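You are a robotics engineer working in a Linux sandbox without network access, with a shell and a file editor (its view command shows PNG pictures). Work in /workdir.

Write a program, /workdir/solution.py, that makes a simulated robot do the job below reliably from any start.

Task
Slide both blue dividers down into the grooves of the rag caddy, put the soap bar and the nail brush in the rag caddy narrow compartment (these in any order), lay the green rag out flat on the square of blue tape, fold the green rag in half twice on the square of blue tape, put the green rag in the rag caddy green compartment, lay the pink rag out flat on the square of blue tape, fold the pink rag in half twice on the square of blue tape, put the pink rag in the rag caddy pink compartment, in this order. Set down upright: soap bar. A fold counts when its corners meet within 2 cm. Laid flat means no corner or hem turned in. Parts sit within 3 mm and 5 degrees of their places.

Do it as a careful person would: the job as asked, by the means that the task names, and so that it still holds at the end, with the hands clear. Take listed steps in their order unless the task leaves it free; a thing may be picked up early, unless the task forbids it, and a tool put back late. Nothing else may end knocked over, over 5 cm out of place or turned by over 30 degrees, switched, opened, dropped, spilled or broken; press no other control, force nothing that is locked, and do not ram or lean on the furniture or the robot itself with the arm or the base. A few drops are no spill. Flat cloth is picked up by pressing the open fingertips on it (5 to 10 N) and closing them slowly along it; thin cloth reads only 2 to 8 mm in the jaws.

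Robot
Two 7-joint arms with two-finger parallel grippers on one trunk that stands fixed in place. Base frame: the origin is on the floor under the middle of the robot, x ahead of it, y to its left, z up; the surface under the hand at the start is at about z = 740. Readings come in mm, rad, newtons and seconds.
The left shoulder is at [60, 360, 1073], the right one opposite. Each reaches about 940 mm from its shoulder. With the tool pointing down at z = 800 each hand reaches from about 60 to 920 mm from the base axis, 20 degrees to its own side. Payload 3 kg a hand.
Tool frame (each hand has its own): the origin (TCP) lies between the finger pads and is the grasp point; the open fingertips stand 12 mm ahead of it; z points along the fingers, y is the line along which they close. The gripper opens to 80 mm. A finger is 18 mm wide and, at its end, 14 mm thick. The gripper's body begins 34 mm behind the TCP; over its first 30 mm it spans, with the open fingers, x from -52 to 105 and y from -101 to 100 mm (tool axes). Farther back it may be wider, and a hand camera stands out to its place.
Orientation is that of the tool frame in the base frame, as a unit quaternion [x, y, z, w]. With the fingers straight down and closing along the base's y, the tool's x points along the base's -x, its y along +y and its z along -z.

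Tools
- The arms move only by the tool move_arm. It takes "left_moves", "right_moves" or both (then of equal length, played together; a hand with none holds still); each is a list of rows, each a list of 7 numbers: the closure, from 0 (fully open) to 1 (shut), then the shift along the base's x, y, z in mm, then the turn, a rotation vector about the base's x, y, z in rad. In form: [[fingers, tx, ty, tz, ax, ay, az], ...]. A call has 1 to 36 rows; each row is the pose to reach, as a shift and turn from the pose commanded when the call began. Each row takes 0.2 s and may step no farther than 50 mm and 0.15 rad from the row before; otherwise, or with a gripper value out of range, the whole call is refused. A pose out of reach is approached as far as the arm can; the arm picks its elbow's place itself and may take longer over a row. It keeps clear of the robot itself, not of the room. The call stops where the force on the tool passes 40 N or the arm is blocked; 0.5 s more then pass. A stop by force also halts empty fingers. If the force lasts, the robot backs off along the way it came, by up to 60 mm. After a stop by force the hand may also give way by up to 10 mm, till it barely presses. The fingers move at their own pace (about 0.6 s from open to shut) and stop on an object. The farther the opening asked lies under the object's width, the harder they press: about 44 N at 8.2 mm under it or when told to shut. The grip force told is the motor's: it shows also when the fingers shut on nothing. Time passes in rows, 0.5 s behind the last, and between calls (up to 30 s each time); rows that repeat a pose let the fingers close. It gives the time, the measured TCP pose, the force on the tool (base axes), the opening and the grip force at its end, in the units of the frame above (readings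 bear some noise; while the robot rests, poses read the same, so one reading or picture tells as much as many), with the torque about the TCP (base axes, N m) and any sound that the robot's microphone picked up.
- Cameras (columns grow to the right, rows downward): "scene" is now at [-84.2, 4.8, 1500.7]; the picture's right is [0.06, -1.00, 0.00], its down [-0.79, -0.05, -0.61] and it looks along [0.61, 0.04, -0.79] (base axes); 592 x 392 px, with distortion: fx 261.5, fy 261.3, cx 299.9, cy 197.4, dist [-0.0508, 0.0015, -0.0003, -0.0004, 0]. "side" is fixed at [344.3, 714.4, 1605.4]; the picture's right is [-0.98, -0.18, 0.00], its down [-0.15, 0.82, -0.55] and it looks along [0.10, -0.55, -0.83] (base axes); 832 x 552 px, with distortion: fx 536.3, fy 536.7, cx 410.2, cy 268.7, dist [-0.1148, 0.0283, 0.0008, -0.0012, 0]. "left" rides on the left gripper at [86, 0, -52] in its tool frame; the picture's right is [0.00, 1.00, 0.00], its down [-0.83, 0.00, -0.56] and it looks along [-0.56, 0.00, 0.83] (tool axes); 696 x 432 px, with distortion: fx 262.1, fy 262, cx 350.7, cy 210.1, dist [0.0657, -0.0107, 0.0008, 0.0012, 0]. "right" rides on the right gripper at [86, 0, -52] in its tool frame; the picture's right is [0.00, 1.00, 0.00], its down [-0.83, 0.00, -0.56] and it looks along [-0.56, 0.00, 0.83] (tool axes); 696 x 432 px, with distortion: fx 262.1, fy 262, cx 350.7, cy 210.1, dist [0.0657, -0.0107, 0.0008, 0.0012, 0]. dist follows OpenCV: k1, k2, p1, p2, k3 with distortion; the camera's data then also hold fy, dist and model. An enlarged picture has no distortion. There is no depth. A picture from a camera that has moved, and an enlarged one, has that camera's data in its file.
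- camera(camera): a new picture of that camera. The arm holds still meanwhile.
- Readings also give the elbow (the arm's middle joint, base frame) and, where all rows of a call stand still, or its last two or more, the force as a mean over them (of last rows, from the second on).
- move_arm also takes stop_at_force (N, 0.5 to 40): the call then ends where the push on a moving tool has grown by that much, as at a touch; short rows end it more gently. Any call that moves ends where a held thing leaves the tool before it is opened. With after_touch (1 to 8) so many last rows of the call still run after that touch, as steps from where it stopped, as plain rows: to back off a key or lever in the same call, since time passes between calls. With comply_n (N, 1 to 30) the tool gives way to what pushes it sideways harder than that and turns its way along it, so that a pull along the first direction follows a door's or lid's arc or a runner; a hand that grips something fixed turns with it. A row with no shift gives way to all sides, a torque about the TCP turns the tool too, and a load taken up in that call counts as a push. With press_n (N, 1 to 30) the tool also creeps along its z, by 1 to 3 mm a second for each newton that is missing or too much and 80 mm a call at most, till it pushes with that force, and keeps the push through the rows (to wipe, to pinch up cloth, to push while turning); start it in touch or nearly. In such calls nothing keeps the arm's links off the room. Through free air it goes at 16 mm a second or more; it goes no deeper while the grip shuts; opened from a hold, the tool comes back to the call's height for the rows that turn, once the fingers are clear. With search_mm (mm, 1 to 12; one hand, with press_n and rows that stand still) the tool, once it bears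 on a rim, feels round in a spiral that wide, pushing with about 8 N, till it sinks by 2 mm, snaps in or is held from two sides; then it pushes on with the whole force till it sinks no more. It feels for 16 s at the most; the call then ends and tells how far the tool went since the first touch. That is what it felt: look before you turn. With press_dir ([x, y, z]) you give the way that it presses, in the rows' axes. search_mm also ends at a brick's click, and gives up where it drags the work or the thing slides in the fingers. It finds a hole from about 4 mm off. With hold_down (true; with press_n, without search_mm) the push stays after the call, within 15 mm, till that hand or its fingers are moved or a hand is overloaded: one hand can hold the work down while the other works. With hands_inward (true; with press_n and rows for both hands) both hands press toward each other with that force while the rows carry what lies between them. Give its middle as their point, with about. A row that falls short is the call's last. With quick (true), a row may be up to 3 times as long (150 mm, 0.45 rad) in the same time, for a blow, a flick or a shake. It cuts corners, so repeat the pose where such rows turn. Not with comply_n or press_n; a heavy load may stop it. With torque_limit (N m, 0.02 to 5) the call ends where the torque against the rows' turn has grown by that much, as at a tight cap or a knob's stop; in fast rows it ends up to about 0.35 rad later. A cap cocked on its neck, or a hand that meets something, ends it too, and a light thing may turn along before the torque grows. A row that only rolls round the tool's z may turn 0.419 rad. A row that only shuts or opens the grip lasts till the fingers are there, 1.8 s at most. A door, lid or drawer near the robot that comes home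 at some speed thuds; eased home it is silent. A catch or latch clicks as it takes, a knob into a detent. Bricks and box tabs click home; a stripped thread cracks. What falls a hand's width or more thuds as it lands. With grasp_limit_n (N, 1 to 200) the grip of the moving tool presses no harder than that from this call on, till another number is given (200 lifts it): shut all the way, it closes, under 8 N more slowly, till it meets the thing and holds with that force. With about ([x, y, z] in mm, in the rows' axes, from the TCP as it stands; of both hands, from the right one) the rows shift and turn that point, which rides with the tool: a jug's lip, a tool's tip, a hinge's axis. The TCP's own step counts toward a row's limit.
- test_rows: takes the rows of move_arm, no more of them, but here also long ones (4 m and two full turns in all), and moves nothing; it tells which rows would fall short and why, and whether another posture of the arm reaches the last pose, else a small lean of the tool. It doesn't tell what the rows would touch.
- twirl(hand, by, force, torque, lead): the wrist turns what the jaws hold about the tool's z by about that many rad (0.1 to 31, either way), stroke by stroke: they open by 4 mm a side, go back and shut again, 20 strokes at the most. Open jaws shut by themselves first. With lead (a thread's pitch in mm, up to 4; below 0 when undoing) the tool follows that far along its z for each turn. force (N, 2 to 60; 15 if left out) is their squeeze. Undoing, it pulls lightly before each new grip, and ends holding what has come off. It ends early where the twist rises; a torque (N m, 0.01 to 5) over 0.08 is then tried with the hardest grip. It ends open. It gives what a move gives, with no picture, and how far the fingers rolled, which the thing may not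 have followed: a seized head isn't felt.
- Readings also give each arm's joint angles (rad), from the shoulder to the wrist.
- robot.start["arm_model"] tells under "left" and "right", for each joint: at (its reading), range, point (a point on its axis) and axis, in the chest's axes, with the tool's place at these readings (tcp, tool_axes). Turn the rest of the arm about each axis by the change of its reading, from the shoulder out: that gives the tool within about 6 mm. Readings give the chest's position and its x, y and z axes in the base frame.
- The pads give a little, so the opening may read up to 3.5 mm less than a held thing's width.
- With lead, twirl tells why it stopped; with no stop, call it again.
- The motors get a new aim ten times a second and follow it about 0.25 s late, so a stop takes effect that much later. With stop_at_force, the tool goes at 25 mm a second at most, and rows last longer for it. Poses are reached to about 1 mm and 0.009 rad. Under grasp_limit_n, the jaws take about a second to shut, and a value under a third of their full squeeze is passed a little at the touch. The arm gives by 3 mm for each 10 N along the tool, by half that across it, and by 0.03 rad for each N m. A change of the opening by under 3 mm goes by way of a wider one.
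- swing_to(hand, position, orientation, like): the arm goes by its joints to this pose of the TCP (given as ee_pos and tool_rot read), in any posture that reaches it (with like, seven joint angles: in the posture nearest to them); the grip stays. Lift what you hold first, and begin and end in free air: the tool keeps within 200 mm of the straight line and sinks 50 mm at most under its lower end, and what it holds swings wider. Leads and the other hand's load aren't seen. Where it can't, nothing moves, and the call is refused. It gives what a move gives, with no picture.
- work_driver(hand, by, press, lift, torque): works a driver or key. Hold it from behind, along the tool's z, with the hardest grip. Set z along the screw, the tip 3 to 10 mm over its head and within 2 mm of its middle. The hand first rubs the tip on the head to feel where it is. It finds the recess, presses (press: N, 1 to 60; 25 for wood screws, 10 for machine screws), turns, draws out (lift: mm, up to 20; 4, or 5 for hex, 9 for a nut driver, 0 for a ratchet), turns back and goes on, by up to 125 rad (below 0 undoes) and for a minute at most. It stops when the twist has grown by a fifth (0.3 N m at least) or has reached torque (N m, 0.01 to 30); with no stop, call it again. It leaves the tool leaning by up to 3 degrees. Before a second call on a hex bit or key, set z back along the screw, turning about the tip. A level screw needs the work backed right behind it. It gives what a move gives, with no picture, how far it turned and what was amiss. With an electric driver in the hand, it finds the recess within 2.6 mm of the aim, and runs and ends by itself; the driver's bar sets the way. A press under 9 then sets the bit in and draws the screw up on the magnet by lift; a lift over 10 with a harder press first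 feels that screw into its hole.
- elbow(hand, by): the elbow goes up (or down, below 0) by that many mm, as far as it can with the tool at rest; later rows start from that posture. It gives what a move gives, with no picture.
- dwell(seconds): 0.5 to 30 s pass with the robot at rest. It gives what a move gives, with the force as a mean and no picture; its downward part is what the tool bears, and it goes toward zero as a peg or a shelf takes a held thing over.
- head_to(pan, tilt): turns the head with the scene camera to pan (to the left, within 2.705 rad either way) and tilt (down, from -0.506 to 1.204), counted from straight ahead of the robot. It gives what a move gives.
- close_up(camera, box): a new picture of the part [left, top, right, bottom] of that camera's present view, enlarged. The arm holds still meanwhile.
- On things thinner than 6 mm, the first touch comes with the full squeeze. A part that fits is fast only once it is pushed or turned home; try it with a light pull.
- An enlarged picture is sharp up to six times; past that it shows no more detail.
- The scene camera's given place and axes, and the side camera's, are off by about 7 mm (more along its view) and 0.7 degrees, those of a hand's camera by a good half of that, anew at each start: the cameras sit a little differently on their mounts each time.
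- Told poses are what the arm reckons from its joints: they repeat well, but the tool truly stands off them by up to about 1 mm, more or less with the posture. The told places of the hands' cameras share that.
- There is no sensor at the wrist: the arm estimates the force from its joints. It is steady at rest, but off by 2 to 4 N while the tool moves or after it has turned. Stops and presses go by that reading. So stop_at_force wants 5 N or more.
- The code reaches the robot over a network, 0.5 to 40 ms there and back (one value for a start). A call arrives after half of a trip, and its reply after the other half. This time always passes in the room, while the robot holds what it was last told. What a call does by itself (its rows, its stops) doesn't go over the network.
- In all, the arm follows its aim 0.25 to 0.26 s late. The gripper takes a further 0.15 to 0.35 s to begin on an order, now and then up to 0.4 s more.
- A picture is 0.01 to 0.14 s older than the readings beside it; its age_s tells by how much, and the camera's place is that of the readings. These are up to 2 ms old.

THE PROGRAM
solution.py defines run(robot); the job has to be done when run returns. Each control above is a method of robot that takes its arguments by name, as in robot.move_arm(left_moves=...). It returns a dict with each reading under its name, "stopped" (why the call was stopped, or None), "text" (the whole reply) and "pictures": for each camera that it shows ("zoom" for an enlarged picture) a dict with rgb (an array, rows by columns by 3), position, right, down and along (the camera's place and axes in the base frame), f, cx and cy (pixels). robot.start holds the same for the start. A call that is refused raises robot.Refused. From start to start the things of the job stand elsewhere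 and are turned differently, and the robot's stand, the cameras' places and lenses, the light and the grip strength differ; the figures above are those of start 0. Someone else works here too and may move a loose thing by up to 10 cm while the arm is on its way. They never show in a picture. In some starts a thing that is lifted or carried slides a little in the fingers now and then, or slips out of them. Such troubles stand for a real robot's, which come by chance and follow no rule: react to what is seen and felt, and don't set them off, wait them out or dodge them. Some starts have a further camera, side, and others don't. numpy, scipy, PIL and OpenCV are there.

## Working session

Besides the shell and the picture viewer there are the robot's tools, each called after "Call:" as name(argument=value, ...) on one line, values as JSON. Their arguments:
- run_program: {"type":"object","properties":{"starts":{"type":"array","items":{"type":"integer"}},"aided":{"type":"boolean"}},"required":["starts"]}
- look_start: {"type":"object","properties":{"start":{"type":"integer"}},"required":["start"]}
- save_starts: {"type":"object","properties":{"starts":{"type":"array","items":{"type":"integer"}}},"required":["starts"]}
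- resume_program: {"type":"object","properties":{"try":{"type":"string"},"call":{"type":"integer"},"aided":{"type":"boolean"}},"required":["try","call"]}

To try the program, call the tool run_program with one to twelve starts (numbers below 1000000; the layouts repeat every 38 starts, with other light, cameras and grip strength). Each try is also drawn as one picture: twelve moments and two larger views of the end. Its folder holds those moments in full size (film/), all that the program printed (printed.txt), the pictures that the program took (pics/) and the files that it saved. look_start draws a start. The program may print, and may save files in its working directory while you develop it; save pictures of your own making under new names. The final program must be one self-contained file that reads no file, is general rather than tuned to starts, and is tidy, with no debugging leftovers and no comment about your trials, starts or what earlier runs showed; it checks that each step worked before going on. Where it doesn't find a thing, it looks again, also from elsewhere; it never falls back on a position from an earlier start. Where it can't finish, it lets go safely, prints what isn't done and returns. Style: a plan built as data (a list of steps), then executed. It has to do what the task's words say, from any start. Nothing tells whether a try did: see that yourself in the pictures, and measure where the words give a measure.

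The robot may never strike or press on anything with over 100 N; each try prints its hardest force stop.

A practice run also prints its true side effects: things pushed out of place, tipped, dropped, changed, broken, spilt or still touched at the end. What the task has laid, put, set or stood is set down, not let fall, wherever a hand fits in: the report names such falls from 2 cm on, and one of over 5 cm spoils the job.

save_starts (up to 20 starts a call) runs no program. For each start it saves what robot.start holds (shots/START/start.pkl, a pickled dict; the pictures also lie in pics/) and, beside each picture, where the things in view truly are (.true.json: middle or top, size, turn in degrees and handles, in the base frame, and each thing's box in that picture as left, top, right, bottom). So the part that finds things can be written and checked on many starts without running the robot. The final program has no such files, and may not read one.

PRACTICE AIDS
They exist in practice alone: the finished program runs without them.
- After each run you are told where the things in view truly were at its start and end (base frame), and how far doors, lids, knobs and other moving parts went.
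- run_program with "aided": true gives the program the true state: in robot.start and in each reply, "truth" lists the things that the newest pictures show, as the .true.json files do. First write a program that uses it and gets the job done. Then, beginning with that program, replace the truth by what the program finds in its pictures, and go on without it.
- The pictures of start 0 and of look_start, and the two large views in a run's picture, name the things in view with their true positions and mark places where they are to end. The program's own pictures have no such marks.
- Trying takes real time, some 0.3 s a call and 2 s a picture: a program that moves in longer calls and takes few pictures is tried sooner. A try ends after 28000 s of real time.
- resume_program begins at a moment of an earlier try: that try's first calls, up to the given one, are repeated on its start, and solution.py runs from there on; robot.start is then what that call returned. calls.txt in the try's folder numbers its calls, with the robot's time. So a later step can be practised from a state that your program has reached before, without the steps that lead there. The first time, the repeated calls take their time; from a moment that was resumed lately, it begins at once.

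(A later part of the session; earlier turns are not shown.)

```bash
cd /workdir/dev; cat p7_c_flat.py p7_b_hang.py
```

```text
# ---------------------------------------------------------------- laying a rag out flat

HEM_DEPTH = 26.0
HALF = RAG / 2


def lay(rig, end, sense, hang):
    """Lays the cloth that hangs between the hands down along x, the hands leading in the given sense up to end."""
    limit = min(SHOULDER[h][0] + math.sqrt((STRETCHED - 10) ** 2 - (rig.place(h)[1] - SHOULDER[h][1]) ** 2) for h in HANDS)
    ramp = ((-hang - 80, hang + 12, 48), (-hang + 30, hang - 38, 35), (-20, 38, 35), (0, 34, 12))
    ramp = [(min(end + sense * dx, limit), TABLE + dz, pace) for dx, dz, pace in ramp]
    carry(rig, {h: [Aim((ramp[0][0], None, TABLE + hang + 35), gentle=True)] for h in HANDS}, rest=2)
    carry(rig, {h: [Aim((x, None, z), pace=pace) for x, z, pace in ramp] for h in HANDS})


def hem_spots(outline, first, second):
    """The places inside a hem, as near to its corners as may be, at which both fingers of a hand find cloth."""
    along, spots = unit(second.point - first.point), []
    for corner, way in ((first, 1), (second, -1)):
        edge = outline.stretch(*sorted((corner.index, corner.index + 45 * way)))
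        for inset in range(17, 62, 4):
            foot = edge[np.argmin(np.abs((edge - corner.point) @ along * way - inset))]
            if outline.covers(foot + (HEM_DEPTH + 20) * left_of(along) - 6 * way * along):
                break
        spots.append(foot + HEM_DEPTH * left_of(along))
    return spots


def can_pinch(grips):
    """Whether both hands get to their grips without one of them coming under the other's arm."""
    for hand, (xy, yaw) in grips.items():
        arm = np.linspace(SHOULDER[hand], xy, 30)
        if np.linalg.norm(arm - grips[OTHER[hand]][0], axis=1).min() < 125:
            return False
        if not reaches(hand, xy, 272, STRETCHED) or wrist_room(hand, xy, yaw) < 0.2:
            return False
    return True


def choose_hem(job, outline, held):
    """The best hem to lift the rag by, as its corners, the grips and the sense along x in which to lay it; or None.

    The hem that was held last, when laying in the sense held, is left to hang free this time."""
    choices = []
    for (flaw, first, second), sense in itertools.product(outline.hems(), (-1, 1)):
        slant = wrap(bearing(sense * (second.point - first.point)) - QUARTER)
        grips = {h: (xy, facing(h) + slant) for h, xy in zip(HANDS, hem_spots(outline, first, second)[::-sense])}
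        if flaw < 5.6 and abs(slant) < 1.75 and can_pinch(grips) and (sense != held or abs(slant) > 0.45):
            cost = flaw + 0.6 * abs(slant) + 0.5 * sense + job.chance.uniform(0, 0.6)
            choices.append((cost, (first.point, second.point), grips, sense))
    return min(choices, key=lambda choice: choice[0])[1:] if choices else None


def relay(job, hem, grips, sense):
    """Lifts the rag by the corners of a hem and lays it on the square or, in the sense 1, first beyond it."""
    rig = job.rig
    log('relay sense', sense, {h: (g[0], round(g[1], 2)) for h, g in grips.items()})  #D
    pinch(rig, grips, 32)
    left, right = (grips[hand][0] for hand in HANDS)
    across = unit(left - right)
    middle = right + across * ((np.mean(hem, axis=0) - right) @ across)
    offsets = {h: vec(0, (grips[h][0] - middle) @ across) for h in HANDS}
    x, y = job.station()
    start = np.r_[middle, wrap(bearing(across) - QUARTER)]
    goal = vec(x + 130, y, 0) if sense < 0 else vec(470, max(y, -70), 0)
    shares = ((0.0, 50, 20), (0.25, 150, 35), (0.5, 240, 40), (0.75, 295, 40), (1.0, 305, 40))
    poses = [(start + share * (goal - start), dz, pace) for share, dz, pace in shares]
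    carry(rig, {h: [Aim(at(to_world(p, offsets[h]), TABLE + dz), facing(h) + p[2], pace=pace) for p, dz, pace in poses]
                for h in HANDS}, rest=3)
    slack = RAG - 4 - norm(hem[1] - hem[0])
    if slack > 4:
        rig.move({h: [Aim(rig.place(h) + (0, SIGN[h] * slack / 2, 0), pace=1.2)] for h in HANDS}, stop_at_force=6)
        say(rig, f'stretched {slack:.0f} span {norm(rig.place("left") - rig.place("right")) - norm(left - right):.0f}')  #D
    dbg_side(rig, at(goal, TABLE + 305))  #D
    down = x - HALF + 42 if sense < 0 else 668
    lay(rig, down - 22 * sense, sense, RAG - 16)
    spread_hem(rig, down, sense)


def spread_hem(rig, down, sense):
    """Sets the held hem down backward, so that its flap is not tucked under, draws the rag taut and opens the pinch out."""
    ramp = ((-34, 9), (-4, 9), (0, 6))
    rig.move({h: [Aim((down + dx * sense, None, TOUCH + dz), pace=7) for dx, dz in ramp] for h in HANDS}, rest=1)
    press(rig, {h: (down, rig.place(h)[1]) for h in HANDS}, TOUCH)
    say(rig, 'down')  #D
    rig.move({h: [Aim((down + 16 * sense, None, None), gap=32, rows=4), Aim((down + 21 * sense, None, None), pace=4)]
              for h in HANDS}, rest=1)
    open_hands(rig, HANDS, 32)


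def open_corners(outline):
    """The four corners, counterclockwise from the near left one, if the rag lies open and fairly straight."""
    corners = outline.corners()
    if len(corners) < 4 or outline.area < 0.88 * RAG ** 2:
        return None
    corners = [max(corners, key=lambda corner: corner.point @ way) for way in ((-1, 1), (-1, -1), (1, -1), (1, 1))]
    whole = min(norm(a.point - b.point) for a, b in diagonals_of(corners)) > DIAGONAL - 40
    return corners if whole and abs(rag_pose(corners)[2]) < 0.35 else None


def rag_pose(corners):
    points = np.array([corner.point for corner in corners])
    return np.r_[points.mean(axis=0), wrap(bearing(points[0] + points[3] - points[1] - points[2]) - QUARTER)]


def on_square(job, corners):
    own = to_own(job.square, np.array([corner.point for corner in corners]))
    return abs(rag_pose(corners)[2]) < 0.12 and np.abs(own).max() < TAPE_OUTER - 8


def draw_to_square(job, corners):
    """Draws the open rag onto the square, with fingertips on its two leading corners."""
    rig, pose, goal = job.rig, rag_pose(corners), np.r_[job.station(), 0]
    lead = 1 if pose[0] < goal[0] else -1
    own = {h: to_own(pose, corner.point) - (24 * lead, 17 * SIGN[h])
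           for h, corner in zip(HANDS, corners[:1:-1] if lead > 0 else corners)}
    spots = {h: to_world(pose, own[h]) for h in HANDS}
    hover(rig, {h: (spots[h], facing(h) + pose[2]) for h in HANDS}, 6)
    press(rig, spots, TOUCH - 0.5)
    poses = (goal + (0.35 * (pose[0] - goal[0]), 0, 0), goal)
    rig.move({h: [Aim(at(to_world(p, own[h]), TOUCH - 0.5), facing(h), pace=10) for p in poses] for h in HANDS}, rest=1)
    say(rig, 'drawn')  #D
    rig.move({h: [height(TOUCH + 25, pace=15)] for h in HANDS})


def diagonals_of(corners):
    """The ends of the diagonals, the left one first; the shorter diagonal comes first."""
    return sorted([(corners[0], corners[2]), (corners[3], corners[1])], key=lambda ends: norm(ends[0].point - ends[1].point))


def unevenness(outline, corners):
    """By how much the rag misses being flat and square; up to 1 it has no corner or hem turned in."""
    pairs = list(zip(corners, corners[1:] + corners[:1]))
    short, long = (norm(a.point - b.point) for a, b in diagonals_of(corners))
    measures = (max(corner.flaw for corner in corners), max(outline.bow(*pair) for pair in pairs) / 9,
                (RAG - min(norm(a.point - b.point) for a, b in pairs)) / 7, (1 - outline.area / RAG ** 2) / 0.03,
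                (DIAGONAL - short) / 7, (long - short) / 5.5)
    log('diagonals', round(short, 1), round(long, 1), 'measures', np.round(measures, 1), 'flaws', np.round([c.flaw for c in corners], 1))  #D
    return max(measures)


def stroke(rig, ends, insets, pulls, levels):
    """Sets a fingertip inside each end of a diagonal and slides them outward; all but rig go by left and right."""
    way = unit(ends[0].point - ends[1].point)
    spots = {h: end.point - SIGN[h] * inset * way for h, end, inset in zip(HANDS, ends, insets)}
    hover(rig, {h: (spots[h], facing(h)) for h in HANDS}, 6)
    press(rig, spots, max(levels))
    rig.move({h: [height(level), Aim((*(spots[h] + SIGN[h] * pull * way), None), pace=3)]
              for h, pull, level in zip(HANDS, pulls, levels)}, rest=1)
    rig.move({h: [height(TOUCH + 25, pace=15)] for h in HANDS})


def smooth(rig, corners):
    """Draws out the ends of the rag's shorter diagonal, which takes out skew and ridges."""
    ends = diagonals_of(corners)[0]
    pull = np.clip((DIAGONAL - norm(ends[0].point - ends[1].point)) / 2 + 1, 3, 14)
    stroke(rig, ends, (24, 24), (pull, pull), (TOUCH, TOUCH))


def wipe_corner(rig, corners):
    """Wipes the worst corner outward, while the other hand holds the opposite one down, to turn its tip back out."""
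    worst = max(corners, key=lambda corner: corner.flaw)
    ends = next(ends for ends in diagonals_of(corners) if any(end is worst for end in ends))
    log('wipe corner', worst.point)  #D
    stroke(rig, ends, *zip(*[(50, 56, TOUCH + 1) if end is worst else (28, 0, TOUCH - 1.5) for end in ends]))


def make_room(job):
    """Makes sure that the caddy and the board are out of the rags' way."""
    survey(job, job.caddy, job.board)
    place_caddy(job)
    clear_board(job)


def lay_flat(job, colour):
    """Works on the rag till it lies flat and square on the tape: opens it, lays it by a hem, and smooths it."""
    make_room(job)
    held, best, stale, strokes, ease = 0, 0.0, 0, 0, 1.0
    for _ in range(45):
        outline = see_rag(job, colour)
        corners, share = open_corners(outline), outline.area / RAG ** 2
        dbg_outline(outline, colour, corners, outline.hems())  #D
        try:
            if corners and on_square(job, corners) and unevenness(outline, corners) <= ease:
                job.outline = outline
                return
            if corners and (share > 0.95 or strokes or stale >= 3) and strokes < 7:
                strokes, ease = strokes + 1, min(ease + 0.025, 1.6)
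                if not on_square(job, corners):
                    draw_to_square(job, corners)
                elif max(corner.flaw for corner in corners) > ease and strokes in (2, 5):
                    wipe_corner(job.rig, corners)
                else:
                    smooth(job.rig, corners)
            else:
                stale = stale + 3 if strokes == 7 else 0 if share > best + 0.04 else stale + 1
                strokes, best = 0, max(best, share)
                choice = share > 0.46 and stale < (6 if share > 0.85 else 2) and choose_hem(job, outline, held)
                if choice:
                    relay(job, *choice)
                    held = choice[2]
                else:
                    best = 0.0
                    open_in_air(job, outline, colour)
                    held = 1
            job.rags[colour] = job.work_area()
        except Dropped:
            log('DROPPED', job.rig.width('left'), job.rig.width('right'))  #D
            recover_rag(job, colour)
            make_room(job)
    raise Trouble(f"the {colour} rag does not come to lie flat")


def recover_rag(job, colour):
    """Empties the hands after a mishap, and finds the rag anew."""
    set_down_cloth(job)
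    job.rags.pop(colour, None)
    see_rag(job, colour)


# ---------------------------------------------------------------- a hanging rag

HANG_Z = TABLE + 560
DIAGONAL = RAG * math.sqrt(2)


def hang_spot(holder):
    return vec(520, SIGN[holder] * 45, HANG_Z)


def watching(holder, level):
    """The free hand's aim at which its camera looks at the hanging rag from the given height."""
    free = OTHER[holder]
    return Aim(at(hang_spot(holder)[:2] + (0, SIGN[free] * 250), level + 61), facing(free), -1.2, 0, 80)


class Profile:
    """The hanging rag as the free hand sees it, drawn on an upright plane through the holding hand."""

    def __init__(self, rig, holder, colour):
        view = rig.look(OTHER[holder])
        state = rig.state(holder)
        self.pose, self.eye = state[[0, 1, 3]], view.place
        self.across = left_of(unit(state[:2] - view.place[:2]))
        self.offsets, self.levels = np.arange(-170, 170, 1.0), state[2] + np.arange(-390, -90, 1.0)
        plane = np.dstack([np.broadcast_to(self.point(self.offsets), (len(self.levels), len(self.offsets), 2)),
                           np.broadcast_to(self.levels[:, None], (len(self.levels), len(self.offsets)))])
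        self.rgb = view.sample(view.project(plane))
        tint = view.tint(cv2.GaussianBlur(self.rgb, (0, 0), 0.8))
        labels, _ = ndimage.label(ndimage.binary_closing(has_colour(tint, colour), iterations=2))
        under_hand = labels[-45:, 110:-110]
        if np.count_nonzero(under_hand) < 300:
            raise Dropped
        self.mask = labels == np.bincount(under_hand[under_hand > 0]).argmax()
        rows, columns = np.nonzero(self.mask)
        self.tip = at(self.point(self.offsets[columns[rows < rows[0] + 3]].mean()), self.levels[rows[0]])
        self.truth = _G['truth'].get(colour + ' rag')  #D

    def point(self, offsets):
        return self.pose[:2] + np.multiply.outer(offsets, self.across)

    def flatten(self, own):
        """Where places in the holding hand's frame show on the plane, as offset and height."""
        ways = to_world(self.pose, own) - self.eye
        ahead = unit(self.pose[:2] - self.eye[:2])
        shown = self.eye + ways * (norm(self.pose[:2] - self.eye[:2]) / (ways[..., :2] @ ahead))[..., None]
        return np.stack([(shown[..., :2] - self.pose[:2]) @ self.across, shown[..., 2]], -1)

    def tip_miss(self, own):
        return vec((self.tip[:2] - self.pose[:2]) @ self.across, self.tip[2]) - self.flatten(own)


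def scan(rig, holder, colour):
    """Turns the hanging rag before the free hand's camera. Gives its profiles and its lowest tip's own place."""
    free = OTHER[holder]
    rig.go(free, watching(holder, HANG_Z - 320), rest=1)
    level = Profile(rig, holder, colour).tip[2] + 35
    yaw = rig.state(holder)[3]
    step = math.copysign(0.52, middle_yaw(holder, hang_spot(holder)) - yaw)
    profiles = []
    for k in range(6):
        carry(rig, {holder: [Aim(hang_spot(holder), yaw + k * step, rows=8, gentle=True)],
                    free: [watching(holder, level)]}, rest=2)
        profiles.append(Profile(rig, holder, colour))
    fit = optimize.least_squares(lambda own: np.concatenate([p.tip_miss(own) for p in profiles]),
                                 vec(0, 0, level - 35), loss="soft_l1", f_scale=3.0)
    dbg_scan(profiles, fit, colour)  #D
    return profiles, fit.x


def section(profiles, tip, above):
    """The places that the rag's level cut, so far above its tip, covers in all profiles."""
    steps = np.arange(-90, 90.1, 1.5)
    cells = np.array([tip + (x, y, above) for x in steps for y in steps])
    outside = np.zeros(len(cells))
    for profile in profiles:
        miss = np.clip(profile.tip_miss(tip), -12, 12)
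        shown = profile.flatten(cells) + miss
        row = np.clip(int(profile.flatten(tip + (0, 0, above))[1] + miss[1] - profile.levels[0]), 0, len(profile.levels) - 1)
        runs, _ = ndimage.label(profile.mask[row])
        if runs.any():
            nearest = np.argmin(np.where(runs > 0, np.abs(profile.offsets - profile.flatten(tip)[0] - miss[0]), np.inf))
            run = profile.offsets[runs == runs[nearest]]
            outside = np.maximum(outside, np.maximum(run[0] - shown[:, 0], shown[:, 0] - run[-1]))
    return cells[outside <= outside.min() + 1.5, :2]


def hems_of(cut):
    """The two ends of a cut through the hanging corner, each with the way in which the cloth runs out there."""
    hull = cv2.convexHull(cut.astype(np.float32))[:, 0].astype(float)
    a, b = max(itertools.product(hull, hull), key=lambda pair: norm(pair[0] - pair[1]))
    bulge = (hull - a) @ left_of(unit(b - a))
    spine = (a + b) / 2 + left_of(unit(b - a)) * (bulge.max() + bulge.min())
    return [(end, unit(end - spine)) for end in (a, b)]


def hem_bites(profiles, tip):
    """Places on the hems above the lowest tip that lie well off the line from the holding hand down to that tip."""
    for above in (56, 76, 96):
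        axis = tip[:2] * (1 - above / (HANG_Z - tip[2]))
        ends = hems_of(section(profiles, tip, above))
        widest = max(norm(end - axis) for end, _ in ends)
        if widest >= 38:
            break
    log('   bite above', above, 'offsets', [round(norm(end - axis)) for end, _ in ends])  #D
    return [(at(end - 14 * way, tip[2] + above), way) for end, way in ends if norm(end - axis) >= min(widest, 38)]


def tip_bites(profiles, tip):
    """The place just above the lowest tip, to be taken from either side."""
    way = unit(np.subtract(*[end for end, _ in hems_of(section(profiles, tip, 30))]))
    return [(at(section(profiles, tip, 17).mean(axis=0), tip[2] + 17), side * way) for side in (-1, 1)]


def take_hanging(rig, holder, colour, tip, bites, gap, pitch):
    """The free hand takes the rag at one of the bites, each an own place and the own way from which to come."""
    free, spot = OTHER[holder], hang_spot(holder)
    now = rig.state(holder)[3]
    choices = [(easy_yaw(holder, spot, SIGN[free] * QUARTER - bearing(way), 2 * math.pi), own) for own, way in bites]
    yaw, own = max(choices, key=lambda c: 30 * min(wrist_room(holder, spot, c[0]), 0.4) - abs(c[0] - now))
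    yaw += np.sign(now - yaw) * max(0.25 - wrist_room(holder, spot, yaw), 0)
    carry(rig, {holder: [Aim(spot, yaw, rows=12, gentle=True)]}, rest=6)
    profile = Profile(rig, holder, colour)
    miss = np.clip(profile.tip_miss(tip), -10, 10)
    goal = to_world(profile.pose, own) + at(miss[0] * profile.across, miss[1])
    back = attitude(facing(free), pitch, 0)[:, 2]
    rig.go(free, Aim(goal - 85 * back, facing(free), pitch, 0, gap), rest=1)
    rig.go(free, Aim(goal, pace=15), rest=1)
    before = rig.look(free)  #D
    rig.go(free, Aim(gap=0))
    dbg_took(rig, free, colour, before, profile, goal, miss)  #D
    if holds_cloth(rig, free):
        return True
    rig.go(free, Aim(gap=gap))
    rig.go(free, Aim(goal - 120 * back, pace=25))
    return False


def hand_over(rig, holder):
    """Both hands hold the rag; the lower one rises to be the holder, while the other brings its end down and lets go."""
    taker = OTHER[holder]
    length = norm(rig.place(holder) - rig.place(taker))
    top, side = hang_spot(taker), vec(0, SIGN[taker], 0)
    middle = vec(top[0], 0, HANG_Z - length / 2)
    half = min(max(0.4 * length, 85), length / 2 - 8)
    carry(rig, {holder: [Aim(middle - 0.7 * half * side + (0, 0, 0.7 * half), facing(holder), -0.3, 0, pace=30),
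                         Aim(middle - half * side, pitch=-0.7, pace=30),
                         Aim(top - 35 * side - (0, 0, length - 25), pitch=-1.5, pace=30)],
                taker: [Aim(middle + 0.7 * half * side - (0, 0, 0.7 * half), pitch=-1.2, pace=30),
                        Aim(middle + half * side, pitch=-0.7, pace=30), Aim(top, pitch=0, pace=30)]})
    rig.go(holder, Aim(gap=80))
    rig.go(holder, Aim(rig.place(holder) - 60 * side - (0, 0, 30), pace=20), watching(taker, HANG_Z - 320))
    rig.call("dwell", seconds=5)
    return taker


def tip_grips(outline, inset):
    """Places to pinch along the outline, each with its merit and the way across which the fingers close.

    A rag that is drawn out long lies doubled along that line, so it is taken at a hem far off the line, by its top layer."""
    a, b = max(itertools.combinations(outline.hull, 2), key=lambda pair: norm(pair[0] - pair[1]))
    bends = outline.bends(24)
    for index in range(0, len(outline.edge), 3):
        tip, squareness = outline.edge[index], min(bends[index], 2.6 - bends[index], 1.2)
        if norm(a - b) > RAG + 40:
            way = unit(np.subtract(*outline.stretch(index + 4, index + 22)[[-1, 0]]))
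            yield abs((tip - a) @ left_of(unit(b - a))) + 40 * squareness, tip + inset * way + 29 * left_of(way), way
        else:
            way = unit(outline.body[np.linalg.norm(outline.body - tip, axis=1) < 45].mean(axis=0) - tip)
            yield 0.3 * norm(tip - outline.centre) + 60 * squareness, tip + inset * way, way


def pick_up(job, outline):
    """Takes the rag near one of its tips, a square one by choice, and lets it hang. Returns the hand that holds it."""
    rig = job.rig
    low, high = job.bench()
    others = [p for p in job.rags.values() if p is not outline.hull] + [job.caddy.footprint(), job.board.footprint()]
    choices = []
    for (merit, xy, way), hand in itertools.product(tip_grips(outline, job.chance.uniform(22, 34)), HANDS):
        yaw = easy_yaw(hand, xy, bearing(way))
        fingers = to_world(np.r_[xy, yaw], rectangle(14, 45))
        room = min([xy[1] - low[1] - 110, high[0] - xy[0] - 80] + [clearance(fingers, other) for other in others])
        strain = max(NEAREST - reach_of(hand, xy), reach_of(hand, xy) - FARTHEST, 0)
        merit += 3 * min(room, 5) - 3 * strain - 0.05 * reach_of(hand, xy)
        choices.append((merit + job.chance.uniform(0, 20), hand, xy, yaw))
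    _, hand, xy, yaw = max(choices, key=lambda choice: choice[0])
    dbg_top(outline.top, 'pick ' + hand, [outline.edge], [xy])  #D
    pinch(rig, {hand: (xy, yaw)}, 40)
    spot = hang_spot(hand)
    yaw = middle_yaw(hand, spot) + math.copysign(1.3, yaw - middle_yaw(hand, spot))
    carry(rig, {hand: [Aim(at(eased(hand, xy, 295), TABLE + 75), pace=25), Aim(at(eased(hand, xy), TABLE + 240)),
                       Aim(at((eased(hand, xy) + 2 * spot[:2]) / 3, TABLE + 350))]})
    carry(rig, {hand: [Aim(spot, yaw, gentle=True)]}, rest=10)
    return hand


def spread_and_lay(job, holder):
    """Draws the rag out level between the hands and lays it down away from the robot."""
    rig = job.rig
    taker = OTHER[holder]
    half = norm(rig.place(holder) - rig.place(taker)) / 2
    middle, side = vec(500, max(job.station()[1], -100) + 10, HANG_Z - 190), vec(0, SIGN[taker], 0)
    slant = 0.66 * half * (side - (0, 0, 1))
    carry(rig, {holder: [Aim(middle - slant, pace=30), Aim(middle - (half - 2) * side, pace=30)],
                taker: [Aim(middle + slant, pitch=-0.9, pace=30), Aim(middle + (half - 2) * side, pitch=0, pace=30)]},
          rest=4)
    dbg_side(rig, middle)  #D
    lay(rig, 685, 1, 225)
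    rig.move({h: [height(TABLE + 24, pace=8)] for h in HANDS})
    open_hands(rig, HANDS, 36)


def open_in_air(job, outline, colour):
    """Hangs the rag by a corner, takes a hem near the opposite one and lays it with two clean corners showing."""
    rig = job.rig
    holder, lengths = pick_up(job, outline), [0.0]
    for _ in range(6):
        profiles, tip = scan(rig, holder, colour)
        length = HANG_Z - tip[2]
        if length > DIAGONAL - 27 - 15 * len(lengths):
            if take_hanging(rig, holder, colour, tip, hem_bites(profiles, tip), 44, -1.57):
                spread_and_lay(job, holder)
                return
            continue
        if length < RAG + 5 and abs(length - lengths[-1]) < 25:
            taken = take_hanging(rig, holder, colour, tip, hem_bites(profiles, tip), 30, -1.57)
        else:
            taken = take_hanging(rig, holder, colour, tip, tip_bites(profiles, tip), 64, -1.85)
        if taken:
            holder, lengths = hand_over(rig, holder), lengths + [length]
    raise Dropped
```

```bash
cd /workdir/dev; cat p2_rig.py; cat p7_a_see.py
```

```text
# ---------------------------------------------------------------- the robot

NEAREST, FARTHEST, STRETCHED = 340.0, 770.0, 795.0
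TRAVEL = TABLE + 150
AT_EASE = [-0.4, -0.1, 0.4, 2.0, 0.0, 1.3, -0.1]


def reach_of(hand, xy):
    return norm(np.asarray(xy)[:2] - SHOULDER[hand])


def reaches(hand, xy, near=NEAREST, far=FARTHEST):
    return near <= reach_of(hand, xy) <= far


def within_reach(hand, xy):
    outward = np.asarray(xy)[:2] - SHOULDER[hand]
    return SHOULDER[hand] + unit(outward) * np.clip(norm(outward), NEAREST + 20, FARTHEST - 20)


def eased(hand, xy, radius=NEAREST):
    """The place, moved ahead as far as it takes to keep the radius from the shoulder."""
    aside = xy[1] - SHOULDER[hand][1]
    return vec(max(xy[0], SHOULDER[hand][0] + math.sqrt(max(radius ** 2 - aside ** 2, 0))), xy[1])


def middle_yaw(hand, xy):
    """The yaw at which the last joint is in the middle of its range."""
    return bearing(np.asarray(xy)[:2] - SHOULDER[hand]) - SIGN[hand] * math.pi / 4


def wrist_room(hand, xy, yaw):
    return 2.86 - abs(yaw - middle_yaw(hand, xy))


def easy_yaw(hand, xy, yaw, period=math.pi):
    """Of the yaws that are the same but for the period, the one that suits the wrist best."""
    best = middle_yaw(hand, xy) + SIGN[hand] * (0.38 if period < 4 else 0.0)
    return best + wrap(yaw - best, period)


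def facing(hand):
    """The yaw at which a hand closes along x and its camera looks toward the other hand."""
    return -SIGN[hand] * QUARTER


def lean(hand, xy, yaw):
    """Pitch and roll that stretch the arm's reach to a far point, or ease the elbow at a near one."""
    outward = np.asarray(xy)[:2] - SHOULDER[hand]
    amount = np.interp(norm(outward), (240, 330, 780, 835, 880), (-0.3, 0, 0, 0.22, 0.55))
    ahead = heading(yaw)
    return {"pitch": -amount * unit(outward) @ ahead, "roll": amount * unit(outward) @ left_of(ahead)}


def attitude(yaw, pitch, roll):
    """Fingers down and closing across the heading yaw; pitch leans the tips toward the hand's camera."""
    return turn([0, 0, yaw]) @ turn([roll, 0, 0]) @ turn([0, pitch, 0]) @ DOWN


def angles_of(axes):
    yaw, roll, pitch = Rotation.from_matrix(axes @ DOWN).as_euler("ZXY")
    return yaw, pitch, roll


class Aim:
    """A waypoint of one hand; what is left out stays as it is.

    pace is the longest step of a row, and rows the least count of them; a gentle move starts and ends softly."""

    def __init__(self, place=None, yaw=None, pitch=None, roll=None, gap=None, pace=48.0, rows=1, gentle=False):
        self.values = list([None] * 3 if place is None else place) + [yaw, pitch, roll, gap]
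        self.pace, self.rows, self.gentle = pace, rows, gentle

    def after(self, before):
        return np.array([b if v is None else v for v, b in zip(self.values, before)], float)


def height(z, **options):
    return Aim((None, None, z), **options)


def parking(hand):
    return vec(580, SIGN[hand] * 385, TABLE + 410)


class Arm:
    """An arm's joints. They follow the tool by the least motion, so the way of the elbow can be foreseen."""

    def __init__(self, start, hand):
        model, chest = start["arm_model"][hand], frame(start["chest position"], np.transpose(start["chest axes"]))
        self.hand, self.zero, self.limits = hand, np.array(model["at"]), np.transpose(model["range"])
        self.points = carried(chest, model["point"])
        self.axes = np.array([chest[:3, :3] @ unit(axis) for axis in model["axis"]])
        self.tool = chest @ frame(model["tcp"], np.transpose(model["tool_axes"]))

    def chain(self, joints):
        """A point on each joint's axis, the axes, and the tool's frame."""
        moved, points, axes = np.eye(4), [], []
        for point, axis, rotation in zip(self.points, self.axes, turn(self.axes * (joints - self.zero)[:, None])):
            points.append(carried(moved, point))
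            axes.append(moved[:3, :3] @ axis)
            moved = moved @ frame(point - rotation @ point, rotation)
        return np.array(points), np.array(axes), moved @ self.tool

    def follow(self, joints, tool):
        points, axes, now = self.chain(joints)
        slopes = np.r_[np.cross(axes, now[:3, 3] - points).T / 1000, axes.T]
        miss = np.r_[(tool[:3, 3] - now[:3, 3]) / 1000, rotvec_of(tool[:3, :3] @ now[:3, :3].T)]
        return joints + np.clip(slopes.T @ np.linalg.solve(slopes @ slopes.T + 1e-4 * np.eye(6), miss), -0.6, 0.6)

    def elbow(self, joints):
        """The elbow's place, and how far it stands outward of the upright plane through shoulder and wrist."""
        points = self.chain(joints)[0]
        outward = SIGN[self.hand] * left_of(unit(points[5, :2] - points[0, :2]))
        return points[3], (points[3, :2] - points[0, :2]) @ outward

    def manages(self, *states):
        """Whether it gets from its parking place through the states with room in all joints and a bent wrist."""
        joints, before = np.array(AT_EASE), np.r_[parking(self.hand), 0, 0, 0]
        for state in states:
            for step in np.linspace(before, state, 9)[[*range(1, 9), 8]]:
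                joints = self.follow(joints, frame(step[:3], attitude(*step[3:])))
            if self.cramped(joints) or joints[5] < 0.3 or joints[3] < 0.5:
                return False
            before = state
        return True

    def cramped(self, joints):
        return (joints < self.limits[0] + 0.1).any() or (joints > self.limits[1] - 0.1).any()

    def strays(self, joints, wall):
        place, swivel = self.elbow(joints)
        return place[1] < wall + 115 or abs(swivel) > (60 if self.cramped(joints) else 190)


class Rig:
    """The arms and cameras, in absolute poses: place, yaw, pitch, roll and the gap between the fingers."""

    def __init__(self, robot):
        self.robot = robot
        self.reading = robot.start
        self.arms = {hand: Arm(robot.start, hand) for hand in HANDS}
        self.wall = -540.0
        self.gap = {hand: self.width(hand) for hand in HANDS}
        self.fix = {camera: np.zeros(6) for camera in HANDS + ("scene",)}
        self.wood, self.wide = {}, {}
        for camera in self.fix:
            if camera not in robot.start["pictures"]: continue  #D
            self.wide[camera] = View(robot.start["pictures"][camera], camera, self.fix[camera])
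            self.wood[camera] = self.wide[camera].wood = wood_tint(self.wide[camera])

    def place(self, hand):
        return np.array(self.reading[hand + "_ee_pos"], float)

    def tool(self, hand):
        return frame(self.place(hand), Rotation.from_quat(self.reading[hand + "_tool_rot"]).as_matrix())

    def force(self, hand):
        return np.array(self.reading[hand + "_contact_force"], float)

    def twist(self, hand):
        """The torque that tells how much harder one fingertip bears on the table than the other."""
        return np.array(self.reading[hand + "_torque"][:2], float) @ heading(self.state(hand)[3])

    def width(self, hand):
        return float(self.reading[hand + "_width"])

    def joints(self, hand):
        return np.array(self.reading[hand + "_joint angles"], float)

    def state(self, hand):
        """Place, yaw, pitch, roll and gap; the last joint tells which way round the yaw has gone."""
        yaw, pitch, roll = angles_of(self.tool(hand)[:3, :3])
        rough = bearing(self.place(hand)[:2] - SHOULDER[hand]) + SIGN[hand] * self.joints(hand)[6]
        return np.r_[self.place(hand), rough + wrap(yaw - rough), pitch, roll, self.gap[hand]]

    def call(self, control, **arguments):
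        reply = getattr(self.robot, control)(**arguments)
        if "left_ee_pos" in reply:
            self.reading = reply
        dbg_reply(self, control, reply)  #D
        return reply

    def clear_rows(self, hand, track):
        """How many rows of a track the arm can follow before its elbow strays. Raises the elbow first if that may help."""
        arm = self.arms[hand]
        for raised in (False, True):
            joints = self.joints(hand)
            for count, state in enumerate(track):
                joints = arm.follow(joints, frame(state[:3], attitude(*state[3:6])))
                if arm.strays(joints, self.wall):
                    break
            else:
                return len(track)
            log('   strays', hand, count, 'of', len(track), arm.elbow(joints), joints.round(2).tolist(), 'now', arm.elbow(self.joints(hand))[1].round())  #D
            if raised or abs(arm.elbow(self.joints(hand))[1]) < 20:
                return max(count, 3)
            self.call("elbow", hand=hand, by=300)

    def move(self, paths, rest=0, **options):
        """Takes each hand in paths through its list of aims, in step. Returns why it stopped, or None."""
        tracks = {hand: [self.state(hand)] for hand in paths}
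        for index in range(max(len(path) for path in paths.values())):
            aims = {hand: path[index] if index < len(path) else Aim() for hand, path in paths.items()}
            changes = {hand: aim.after(tracks[hand][-1]) - tracks[hand][-1] for hand, aim in aims.items()}
            gentle = any(aim.gentle for aim in aims.values())
            steps = max(max(norm(c[:3]) / aims[h].pace, (norm(c[3:5]) + abs(c[5])) / 0.14) for h, c in changes.items())
            count = max(math.ceil(steps * (1.9 if gentle else 1)), *(aim.rows for aim in aims.values()))
            shares = np.arange(1, count + 1) / count
            if gentle:
                shares = shares ** 3 * (10 - 15 * shares + 6 * shares ** 2)
            for hand, track in tracks.items():
                track += list(track[-1] + shares[:, None] * changes[hand])
        for track in tracks.values():
            track += [track[-1]] * rest
        while any(len(track) > 1 for track in tracks.values()):
            count, rows = min(self.clear_rows(hand, track[1:37]) for hand, track in tracks.items()), {}
            for hand, track in tracks.items():
                origin, part = track[0], track[1:count + 1]
                del track[:len(part)]
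                rows[hand + "_moves"] = [
                    [float(np.clip(1 - s[6] / 80, 0, 1)), *(s[:3] - origin[:3]).tolist(),
                     *rotvec_of(attitude(*s[3:6]) @ attitude(*origin[3:6]).T).tolist()] for s in part]
                self.gap[hand] = part[-1][6]
            stopped = self.call("move_arm", **rows, **options)["stopped"]
            if stopped:
                return stopped
        return None

    def go(self, hand, *aims, **options):
        return self.move({hand: list(aims)}, **options)

    def aim_at(self, hand, tool, **options):
        """The aim that brings the tool to a frame, by the shorter way round."""
        yaw, pitch, roll = angles_of(tool[:3, :3])
        return Aim(tool[:3, 3], easy_yaw(hand, tool[:3, 3], yaw, 2 * math.pi), pitch, roll, **options)

    def travel(self, hand, xy, z, yaw, pitch=0.0, roll=0.0, gap=None, pace=48.0):
        """Rises clear of the things on the table, crosses over and comes down at the place."""
        start = self.place(hand)
        level = max(z, min(start[2], TRAVEL + 60), TRAVEL if norm(start[:2] - xy[:2]) > 30 else 0)
        aims = [height(level, pace=pace)] if start[2] < level - 20 and start[2] < TRAVEL else []
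        middle = (start[:2] + xy[:2]) / 2
        if reach_of(hand, middle) < NEAREST and norm(start[:2] - xy[:2]) > 150:
            aims.append(Aim(at(within_reach(hand, middle), level), pace=pace))
        aims.append(Aim(at(xy, level), yaw, pitch, roll, gap, pace))
        if level > z:
            aims.append(height(z, pace=pace))
        return self.go(hand, *aims, rest=1)

    def park(self, *hands):
        """Raises the hands out of the scene camera's way and brings strayed elbows back."""
        spots = {hand: parking(hand) for hand in hands or HANDS}
        away = [hand for hand, spot in spots.items() if norm(self.place(hand) - spot) > 15]
        if away:
            self.move({h: [Aim(at(eased(h, self.place(h)), max(self.place(h)[2], TRAVEL))),
                           Aim(at(eased(h, self.place(h)[:2] + (0, SIGN[h] * 70)), max(self.place(h)[2], TRAVEL + 60))),
                           Aim(spots[h], 0, 0, 0)] for h in away})
        for hand in away:
            if np.abs(self.joints(hand) - AT_EASE).max() > 0.45:
                try:
                    self.call("swing_to", hand=hand, position=spots[hand].tolist(), orientation=[0, 1, 0, 0], like=AT_EASE)
                except self.robot.Refused:
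                    pass

    def look(self, camera):
        picture = self.call("camera", camera=camera)["pictures"][camera]
        self.wide[camera] = View(picture, camera, self.fix[camera], self.wood[camera])
        return self.wide[camera]

    def zoom(self, camera, points):
        """A close-up that takes in the points. A hand's camera must have had a look from its present pose."""
        wide = self.wide[camera]
        wide.correct(self.fix[camera])
        pixels = wide.project(points).reshape(-1, 2)
        low, high = pixels.min(axis=0), pixels.max(axis=0)
        half = wide.size / 2 * np.clip(np.max((high - low + 4) / wide.size), 1 / 6, 1)
        middle = np.clip((low + high) / 2, half, wide.size - half)
        box = [int(v) for v in np.r_[np.floor(middle - half), np.floor(middle + half)]]
        picture = self.call("close_up", camera=camera, box=box)["pictures"]["zoom"]
        return View(picture, camera, self.fix[camera], self.wood[camera])

    def overview(self, low, high):
        """The scene camera's close-up of a part of the table."""
        low, high = np.asarray(low, float), np.asarray(high, float)
        return self.zoom("scene", box_corners(at((high - low) / 2, 15), at((low + high) / 2, TABLE + 15)))


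# ---------------------------------------------------------------- a rag on the table

RAG = 266.0

# A tip of an outline. Its flaw is under 1 if it is square, has straight sides and is not cut short.
Corner = collections.namedtuple("Corner", "index point flaw")


class Outline:
    """A rag seen from above: its edge as points 2 mm apart, counterclockwise, and the places that it covers."""

    def __init__(self, top, mask):
        self.top = top  #D
        contour = max(cv2.findContours(mask.astype(np.uint8), cv2.RETR_EXTERNAL, cv2.CHAIN_APPROX_NONE)[0], key=len)
        edge = top.world(ndimage.gaussian_filter1d(contour[:, 0, ::-1].astype(float), 1.0, axis=0, mode="wrap"))
        if cv2.contourArea(edge.astype(np.float32), True) < 0:
            edge = edge[::-1]
        edge = np.r_[edge, edge[:1]]
        walked = np.r_[0, np.cumsum(np.linalg.norm(np.diff(edge, axis=0), axis=1))]
        self.edge = np.stack([np.interp(np.arange(0, walked[-1], 2.0), walked, edge[:, k]) for k in (0, 1)], -1)
        self.body = top.grid[mask]
        self.area = len(self.body) * top.step ** 2
        self.centre = self.body.mean(axis=0)
        self.hull = cv2.convexHull(self.edge.astype(np.float32))[:, 0].astype(float)

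    def stretch(self, first, last):
        return self.edge.take(np.arange(first, last + 1), axis=0, mode="wrap")

    def bends(self, arm):
        """How far the edge turns to the left at each point, between the points arm mm before and after it."""
        ahead = np.roll(self.edge, -int(arm / 2), axis=0) - self.edge
        behind = self.edge - np.roll(self.edge, int(arm / 2), axis=0)
        return wrap(np.arctan2(ahead[:, 1], ahead[:, 0]) - np.arctan2(behind[:, 1], behind[:, 0]))

    def covers(self, point):
        return cv2.pointPolygonTest(self.edge.astype(np.float32), tuple(map(float, point)), False) > 0

    def corners(self):
        """The tips of the outline, counterclockwise."""
        bends, corners = self.bends(24), []
        for index in np.nonzero((bends > 0.7) & (bends >= ndimage.maximum_filter1d(bends, 21, mode="wrap")))[0]:
            sides = [self.stretch(index - 19, index - 5), self.stretch(index + 5, index + 19)]
            ways = [unit(side[-5:].mean(axis=0) - side[:5].mean(axis=0)) for side in sides]
            point, flaw = self.edge[index], abs(wrap(bearing(ways[1]) - bearing(ways[0])) - QUARTER) / 0.45
            if flaw < 2:
                normals = np.array([left_of(way) for way in ways])
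                crossing = np.linalg.solve(normals, [side.mean(axis=0) @ n for side, n in zip(sides, normals)])
                cut = np.linalg.norm(self.stretch(index - 5, index + 5) - crossing, axis=1).min()
                flaw = max(flaw, cut / 6, *(np.ptp(side @ n) / 7 for side, n in zip(sides, normals)))
                point = crossing if flaw < 1 else point
            corners.append(Corner(index, point, min(flaw, 2.0)))
        return corners

    def bow(self, first, second):
        """How far the edge between two corners strays from the straight line."""
        between = self.stretch(first.index, second.index + len(self.edge) * (second.index < first.index))
        return np.abs((between - first.point) @ left_of(unit(second.point - first.point))).max()

    def hems(self):
        """Stretches of the edge that may be whole hems, as (flaw, first corner, second corner); the rag is on their left."""
        hems = []
        for first, second in itertools.permutations(self.corners(), 2):
            length, bow = norm(second.point - first.point), self.bow(first, second)
            if 222 < length < 282 and bow < 28:
                hems.append((first.flaw + second.flaw + abs(length - RAG + 4) / 15 + bow / 12, first, second))
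        return hems

    def extent(self, way):
        along = self.body @ way
        return np.percentile(along, 0.1), np.percentile(along, 99.9)


def rag_mask(job, top, colour):
    """The largest patch of the colour outside the caddy, together with the stains on it."""
    mask = top.mask(colour) & ~in_box(to_own(job.caddy.pose, top.grid), *np.add(CADDY_OUTER, 4))
    labels, count = ndimage.label(ndimage.binary_opening(mask))
    if not count:
        return mask & False
    mask = labels == 1 + np.argmax(np.bincount(labels.ravel())[1:])
    on_tape = np.abs(np.abs(to_own(job.square, top.grid)).max(axis=-1) - (TAPE_OUTER + TAPE_INNER) / 2) < 14
    stained = (np.linalg.norm(top.tint[..., :2], axis=-1) > 0.22) & ~on_tape & ~top.mask("green") & ~top.mask("pink")
    stained &= ndimage.distance_transform_edt(~mask) * top.step < 14
    labels, _ = ndimage.label(ndimage.binary_closing(mask | ndimage.binary_opening(stained, iterations=2), iterations=2))
    return ndimage.binary_fill_holes(labels == np.bincount(labels[mask]).argmax())


def sight_rag(job, colour):
    """The outline of a rag on the table, from the scene camera; None if it does not show there."""
    rig = job.rig
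    rig.park()
    low, high = job.bench()
    for pan in (None, None, -0.3, 0.35, 0.06):
        if pan is not None:
            rig.call("head_to", pan=pan, tilt=0.9)
            rig.look("scene")
        if colour not in job.rags:
            survey(job, job.caddy)
            top = TopView(rig.overview(low + (60, 0), high - (60, 150)), low - 30, high, TABLE + 10, 3.0)
            body = top.grid[rag_mask(job, top, colour)]
            if len(body) < 400:
                continue
            job.rags[colour] = body
        near = job.rags.pop(colour)
        corners = near.min(axis=0) - 45, near.max(axis=0) + 45
        top = TopView(rig.overview(*corners), *corners, TABLE + 1.5, 1.0)
        mask = rag_mask(job, top, colour)
        if mask.sum() > 4000 and not (mask[[1, -2]].any() or mask[:, [1, -2]].any()):
            outline = Outline(top, mask)
            job.rags[colour] = outline.hull
            return outline
    return None


def see_rag(job, colour):
    """The outline of a rag, which is fetched to the table first if it has fallen into the caddy."""
    for _ in range(4):
        outline = sight_rag(job, colour)
        if outline:
            return outline
        fish_out(job, colour)
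    raise Trouble(f"the {colour} rag is not in sight")


def fish_out(job, colour):
    """Pinches where the caddy shows most of the rag's colour, and lays what comes up on the table."""
    rig, caddy = job.rig, job.caddy
    place_caddy(job)
    locate(job, caddy, "left")
    top = TopView(rig.look("left"), caddy.pose[:2] - 220, caddy.pose[:2] + 220, TABLE + 20, 2.0)
    shares = ndimage.uniform_filter(1.0 * top.mask(colour), 25)
    spots = [(top.lookup(shares, caddy.spot((x, y + dy))) * (0.5 if mat == colour else 1.0), (x, y + dy))
             for mat, y in MATS.items() for x in (-45, 0, 45) for dy in (-50, 0, 50)]
    xy = caddy.spot(max(spots, key=lambda spot: spot[0] + job.chance.uniform(0, 0.3))[1])
    rig.travel("left", xy, TABLE + 85, easy_yaw("left", xy, caddy.pose[2] + QUARTER), gap=40)
    rig.go("left", height(TOUCH + FLOOR, pace=4), stop_at_force=9)
    rig.go("left", Aim(gap=0))
    rig.go("left", height(TABLE + 120, pace=20), height(TABLE + 330))
    set_down_cloth(job)


# ---------------------------------------------------------------- pinching and carrying cloth


def touch_level(pitch=0.0):
    """The height at which the fingertips press on the cloth with some 5 to 10 N."""
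    return TABLE + TIP * math.cos(pitch) + 9 * abs(math.sin(pitch))


def hover(rig, grips, gap, pitch=0.0):
    """Brings the hands down over their places, each from its own side; grips gives each hand's place and yaw."""
    paths = {}
    for hand, (xy, yaw) in grips.items():
        aside = vec(0, SIGN[hand] * 90) - 50 * heading(yaw) if pitch else vec(0, 0)
        paths[hand] = [Aim(at(eased(hand, xy + aside), TABLE + 190), yaw, pitch, 0, gap),
                       Aim(at(eased(hand, xy, 295), TABLE + 75)), Aim(at(xy, touch_level(pitch) + 18), pace=30)]
    rig.move(paths, rest=1)
    if any(norm(rig.place(hand)[:2] - xy) > 8 for hand, (xy, _) in grips.items()):
        raise Dropped


def press(rig, places, level):
    """Sets the fingertips softly on the cloth at each hand's place."""
    for _ in range(2):
        if not rig.move({h: [Aim(at(xy, level + 6), pace=6), height(level, pace=1.6)] for h, xy in places.items()}, rest=1):
            return


def pinch(rig, grips, gap, pitch=0.0, depth=0.0, good=(0.9, 80.0)):
    """Presses the open fingertips on the cloth and closes them along it, again till the opening is a good one."""
    hover(rig, grips, gap, pitch)
    hands, level = list(grips), touch_level(pitch) - depth
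    for retry, shift in enumerate((0, 0, 3, -3)):
        if retry:
            wider = gap + 4 + 2 * retry
            rig.move({h: [Aim(gap=wider if holds_cloth(rig, h) else 0), height(level + 14, pace=6), Aim(gap=wider)]
                      for h in hands}, rest=1)
        press(rig, {h: grips[h][0] + shift * left_of(heading(grips[h][1])) for h in hands}, level - 0.5 * retry)
        say(rig, 'pressed', *hands)  #D
        if rig.move({h: [Aim(gap=0)] for h in hands}):
            rig.move({h: [Aim(gap=0)] for h in hands})
        say(rig, 'pinched', *hands)  #D
        hands = [h for h in hands if not good[0] < rig.width(h) < good[1]]
        if not hands:
            return
    if not all(holds_cloth(rig, hand) for hand in hands):
        raise Dropped


def gather(rig, grips, level, gap):
    """Presses the open fingertips on the cloth, all alike, and closes them along it till the sides of the ridge meet."""
    press(rig, {h: xy for h, (xy, _) in grips.items()}, level)
    rig.move({h: [Aim(roll=rig.state(h)[5] + 0.04 * rig.twist(h))] for h in grips}, rest=1)
    say(rig, 'pressed', *grips)  #D
    rig.move({h: [Aim(gap=gap)] for h in grips})
    say(rig, 'gathered', *grips)  #D


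def clamp(rig, hands, rise):
    """Eases the fingertips off the cloth, so that they drag no more of it in, and shuts them on the ridge."""
    rig.move({h: [height(rig.place(h)[2] + rise, pace=3), Aim()] for h in hands})
    rig.move({h: [Aim(gap=0)] for h in hands})
    say(rig, 'clamped', *hands)  #D


def pinch_ridge(rig, grips):
    """Takes flat cloth by a low, even ridge."""
    for retry in range(3):
        hover(rig, grips, 40)
        gather(rig, grips, TOUCH - 0.5 - retry, 13)
        clamp(rig, HANDS, 2.5)
        if all(holds_cloth(rig, hand) for hand in HANDS):
            return
        press(rig, {h: xy for h, (xy, _) in grips.items()}, TOUCH)
        open_hands(rig, HANDS, 40)
    raise Dropped


def holds_cloth(rig, hand):
    return rig.gap[hand] < 1 and rig.width(hand) > 0.9


def carry(rig, paths, rest=0):
    """Moves hands that hold cloth."""
    holders = [hand for hand in paths if rig.gap[hand] < 1]
    if rig.move(paths, rest=rest) or not all(holds_cloth(rig, hand) for hand in holders):
        raise Dropped


def open_hands(rig, hands, gap):
    rig.move({h: [Aim(gap=gap)] for h in hands})
    rig.move({h: [height(rig.place(h)[2] + 30, pace=15)] for h in hands})


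def set_down_cloth(job):
    """Lays down whatever cloth the hands still hold, and opens them."""
    rig = job.rig
    holders = [hand for hand in HANDS if holds_cloth(rig, hand)]
    if len(holders) == 1 and rig.place(holders[0])[2] > TABLE + 60:
        hand = holders[0]
        open_hands(rig, [OTHER[hand]], 60)
        rig.park(OTHER[hand])
        x, y = job.station()
        rig.go(hand, height(max(rig.place(hand)[2], TABLE + 330)), Aim((650, y, TABLE + 330), facing(hand), 0, 0),
               Aim((470, y, TABLE + 35), pace=30))
    elif holders:
        rig.move({h: [Aim((None, None, min(rig.place(h)[2], TABLE + 60)), pitch=0, roll=0, pace=30)] for h in holders})
    open_hands(rig, HANDS, 40)
    rig.park()
```

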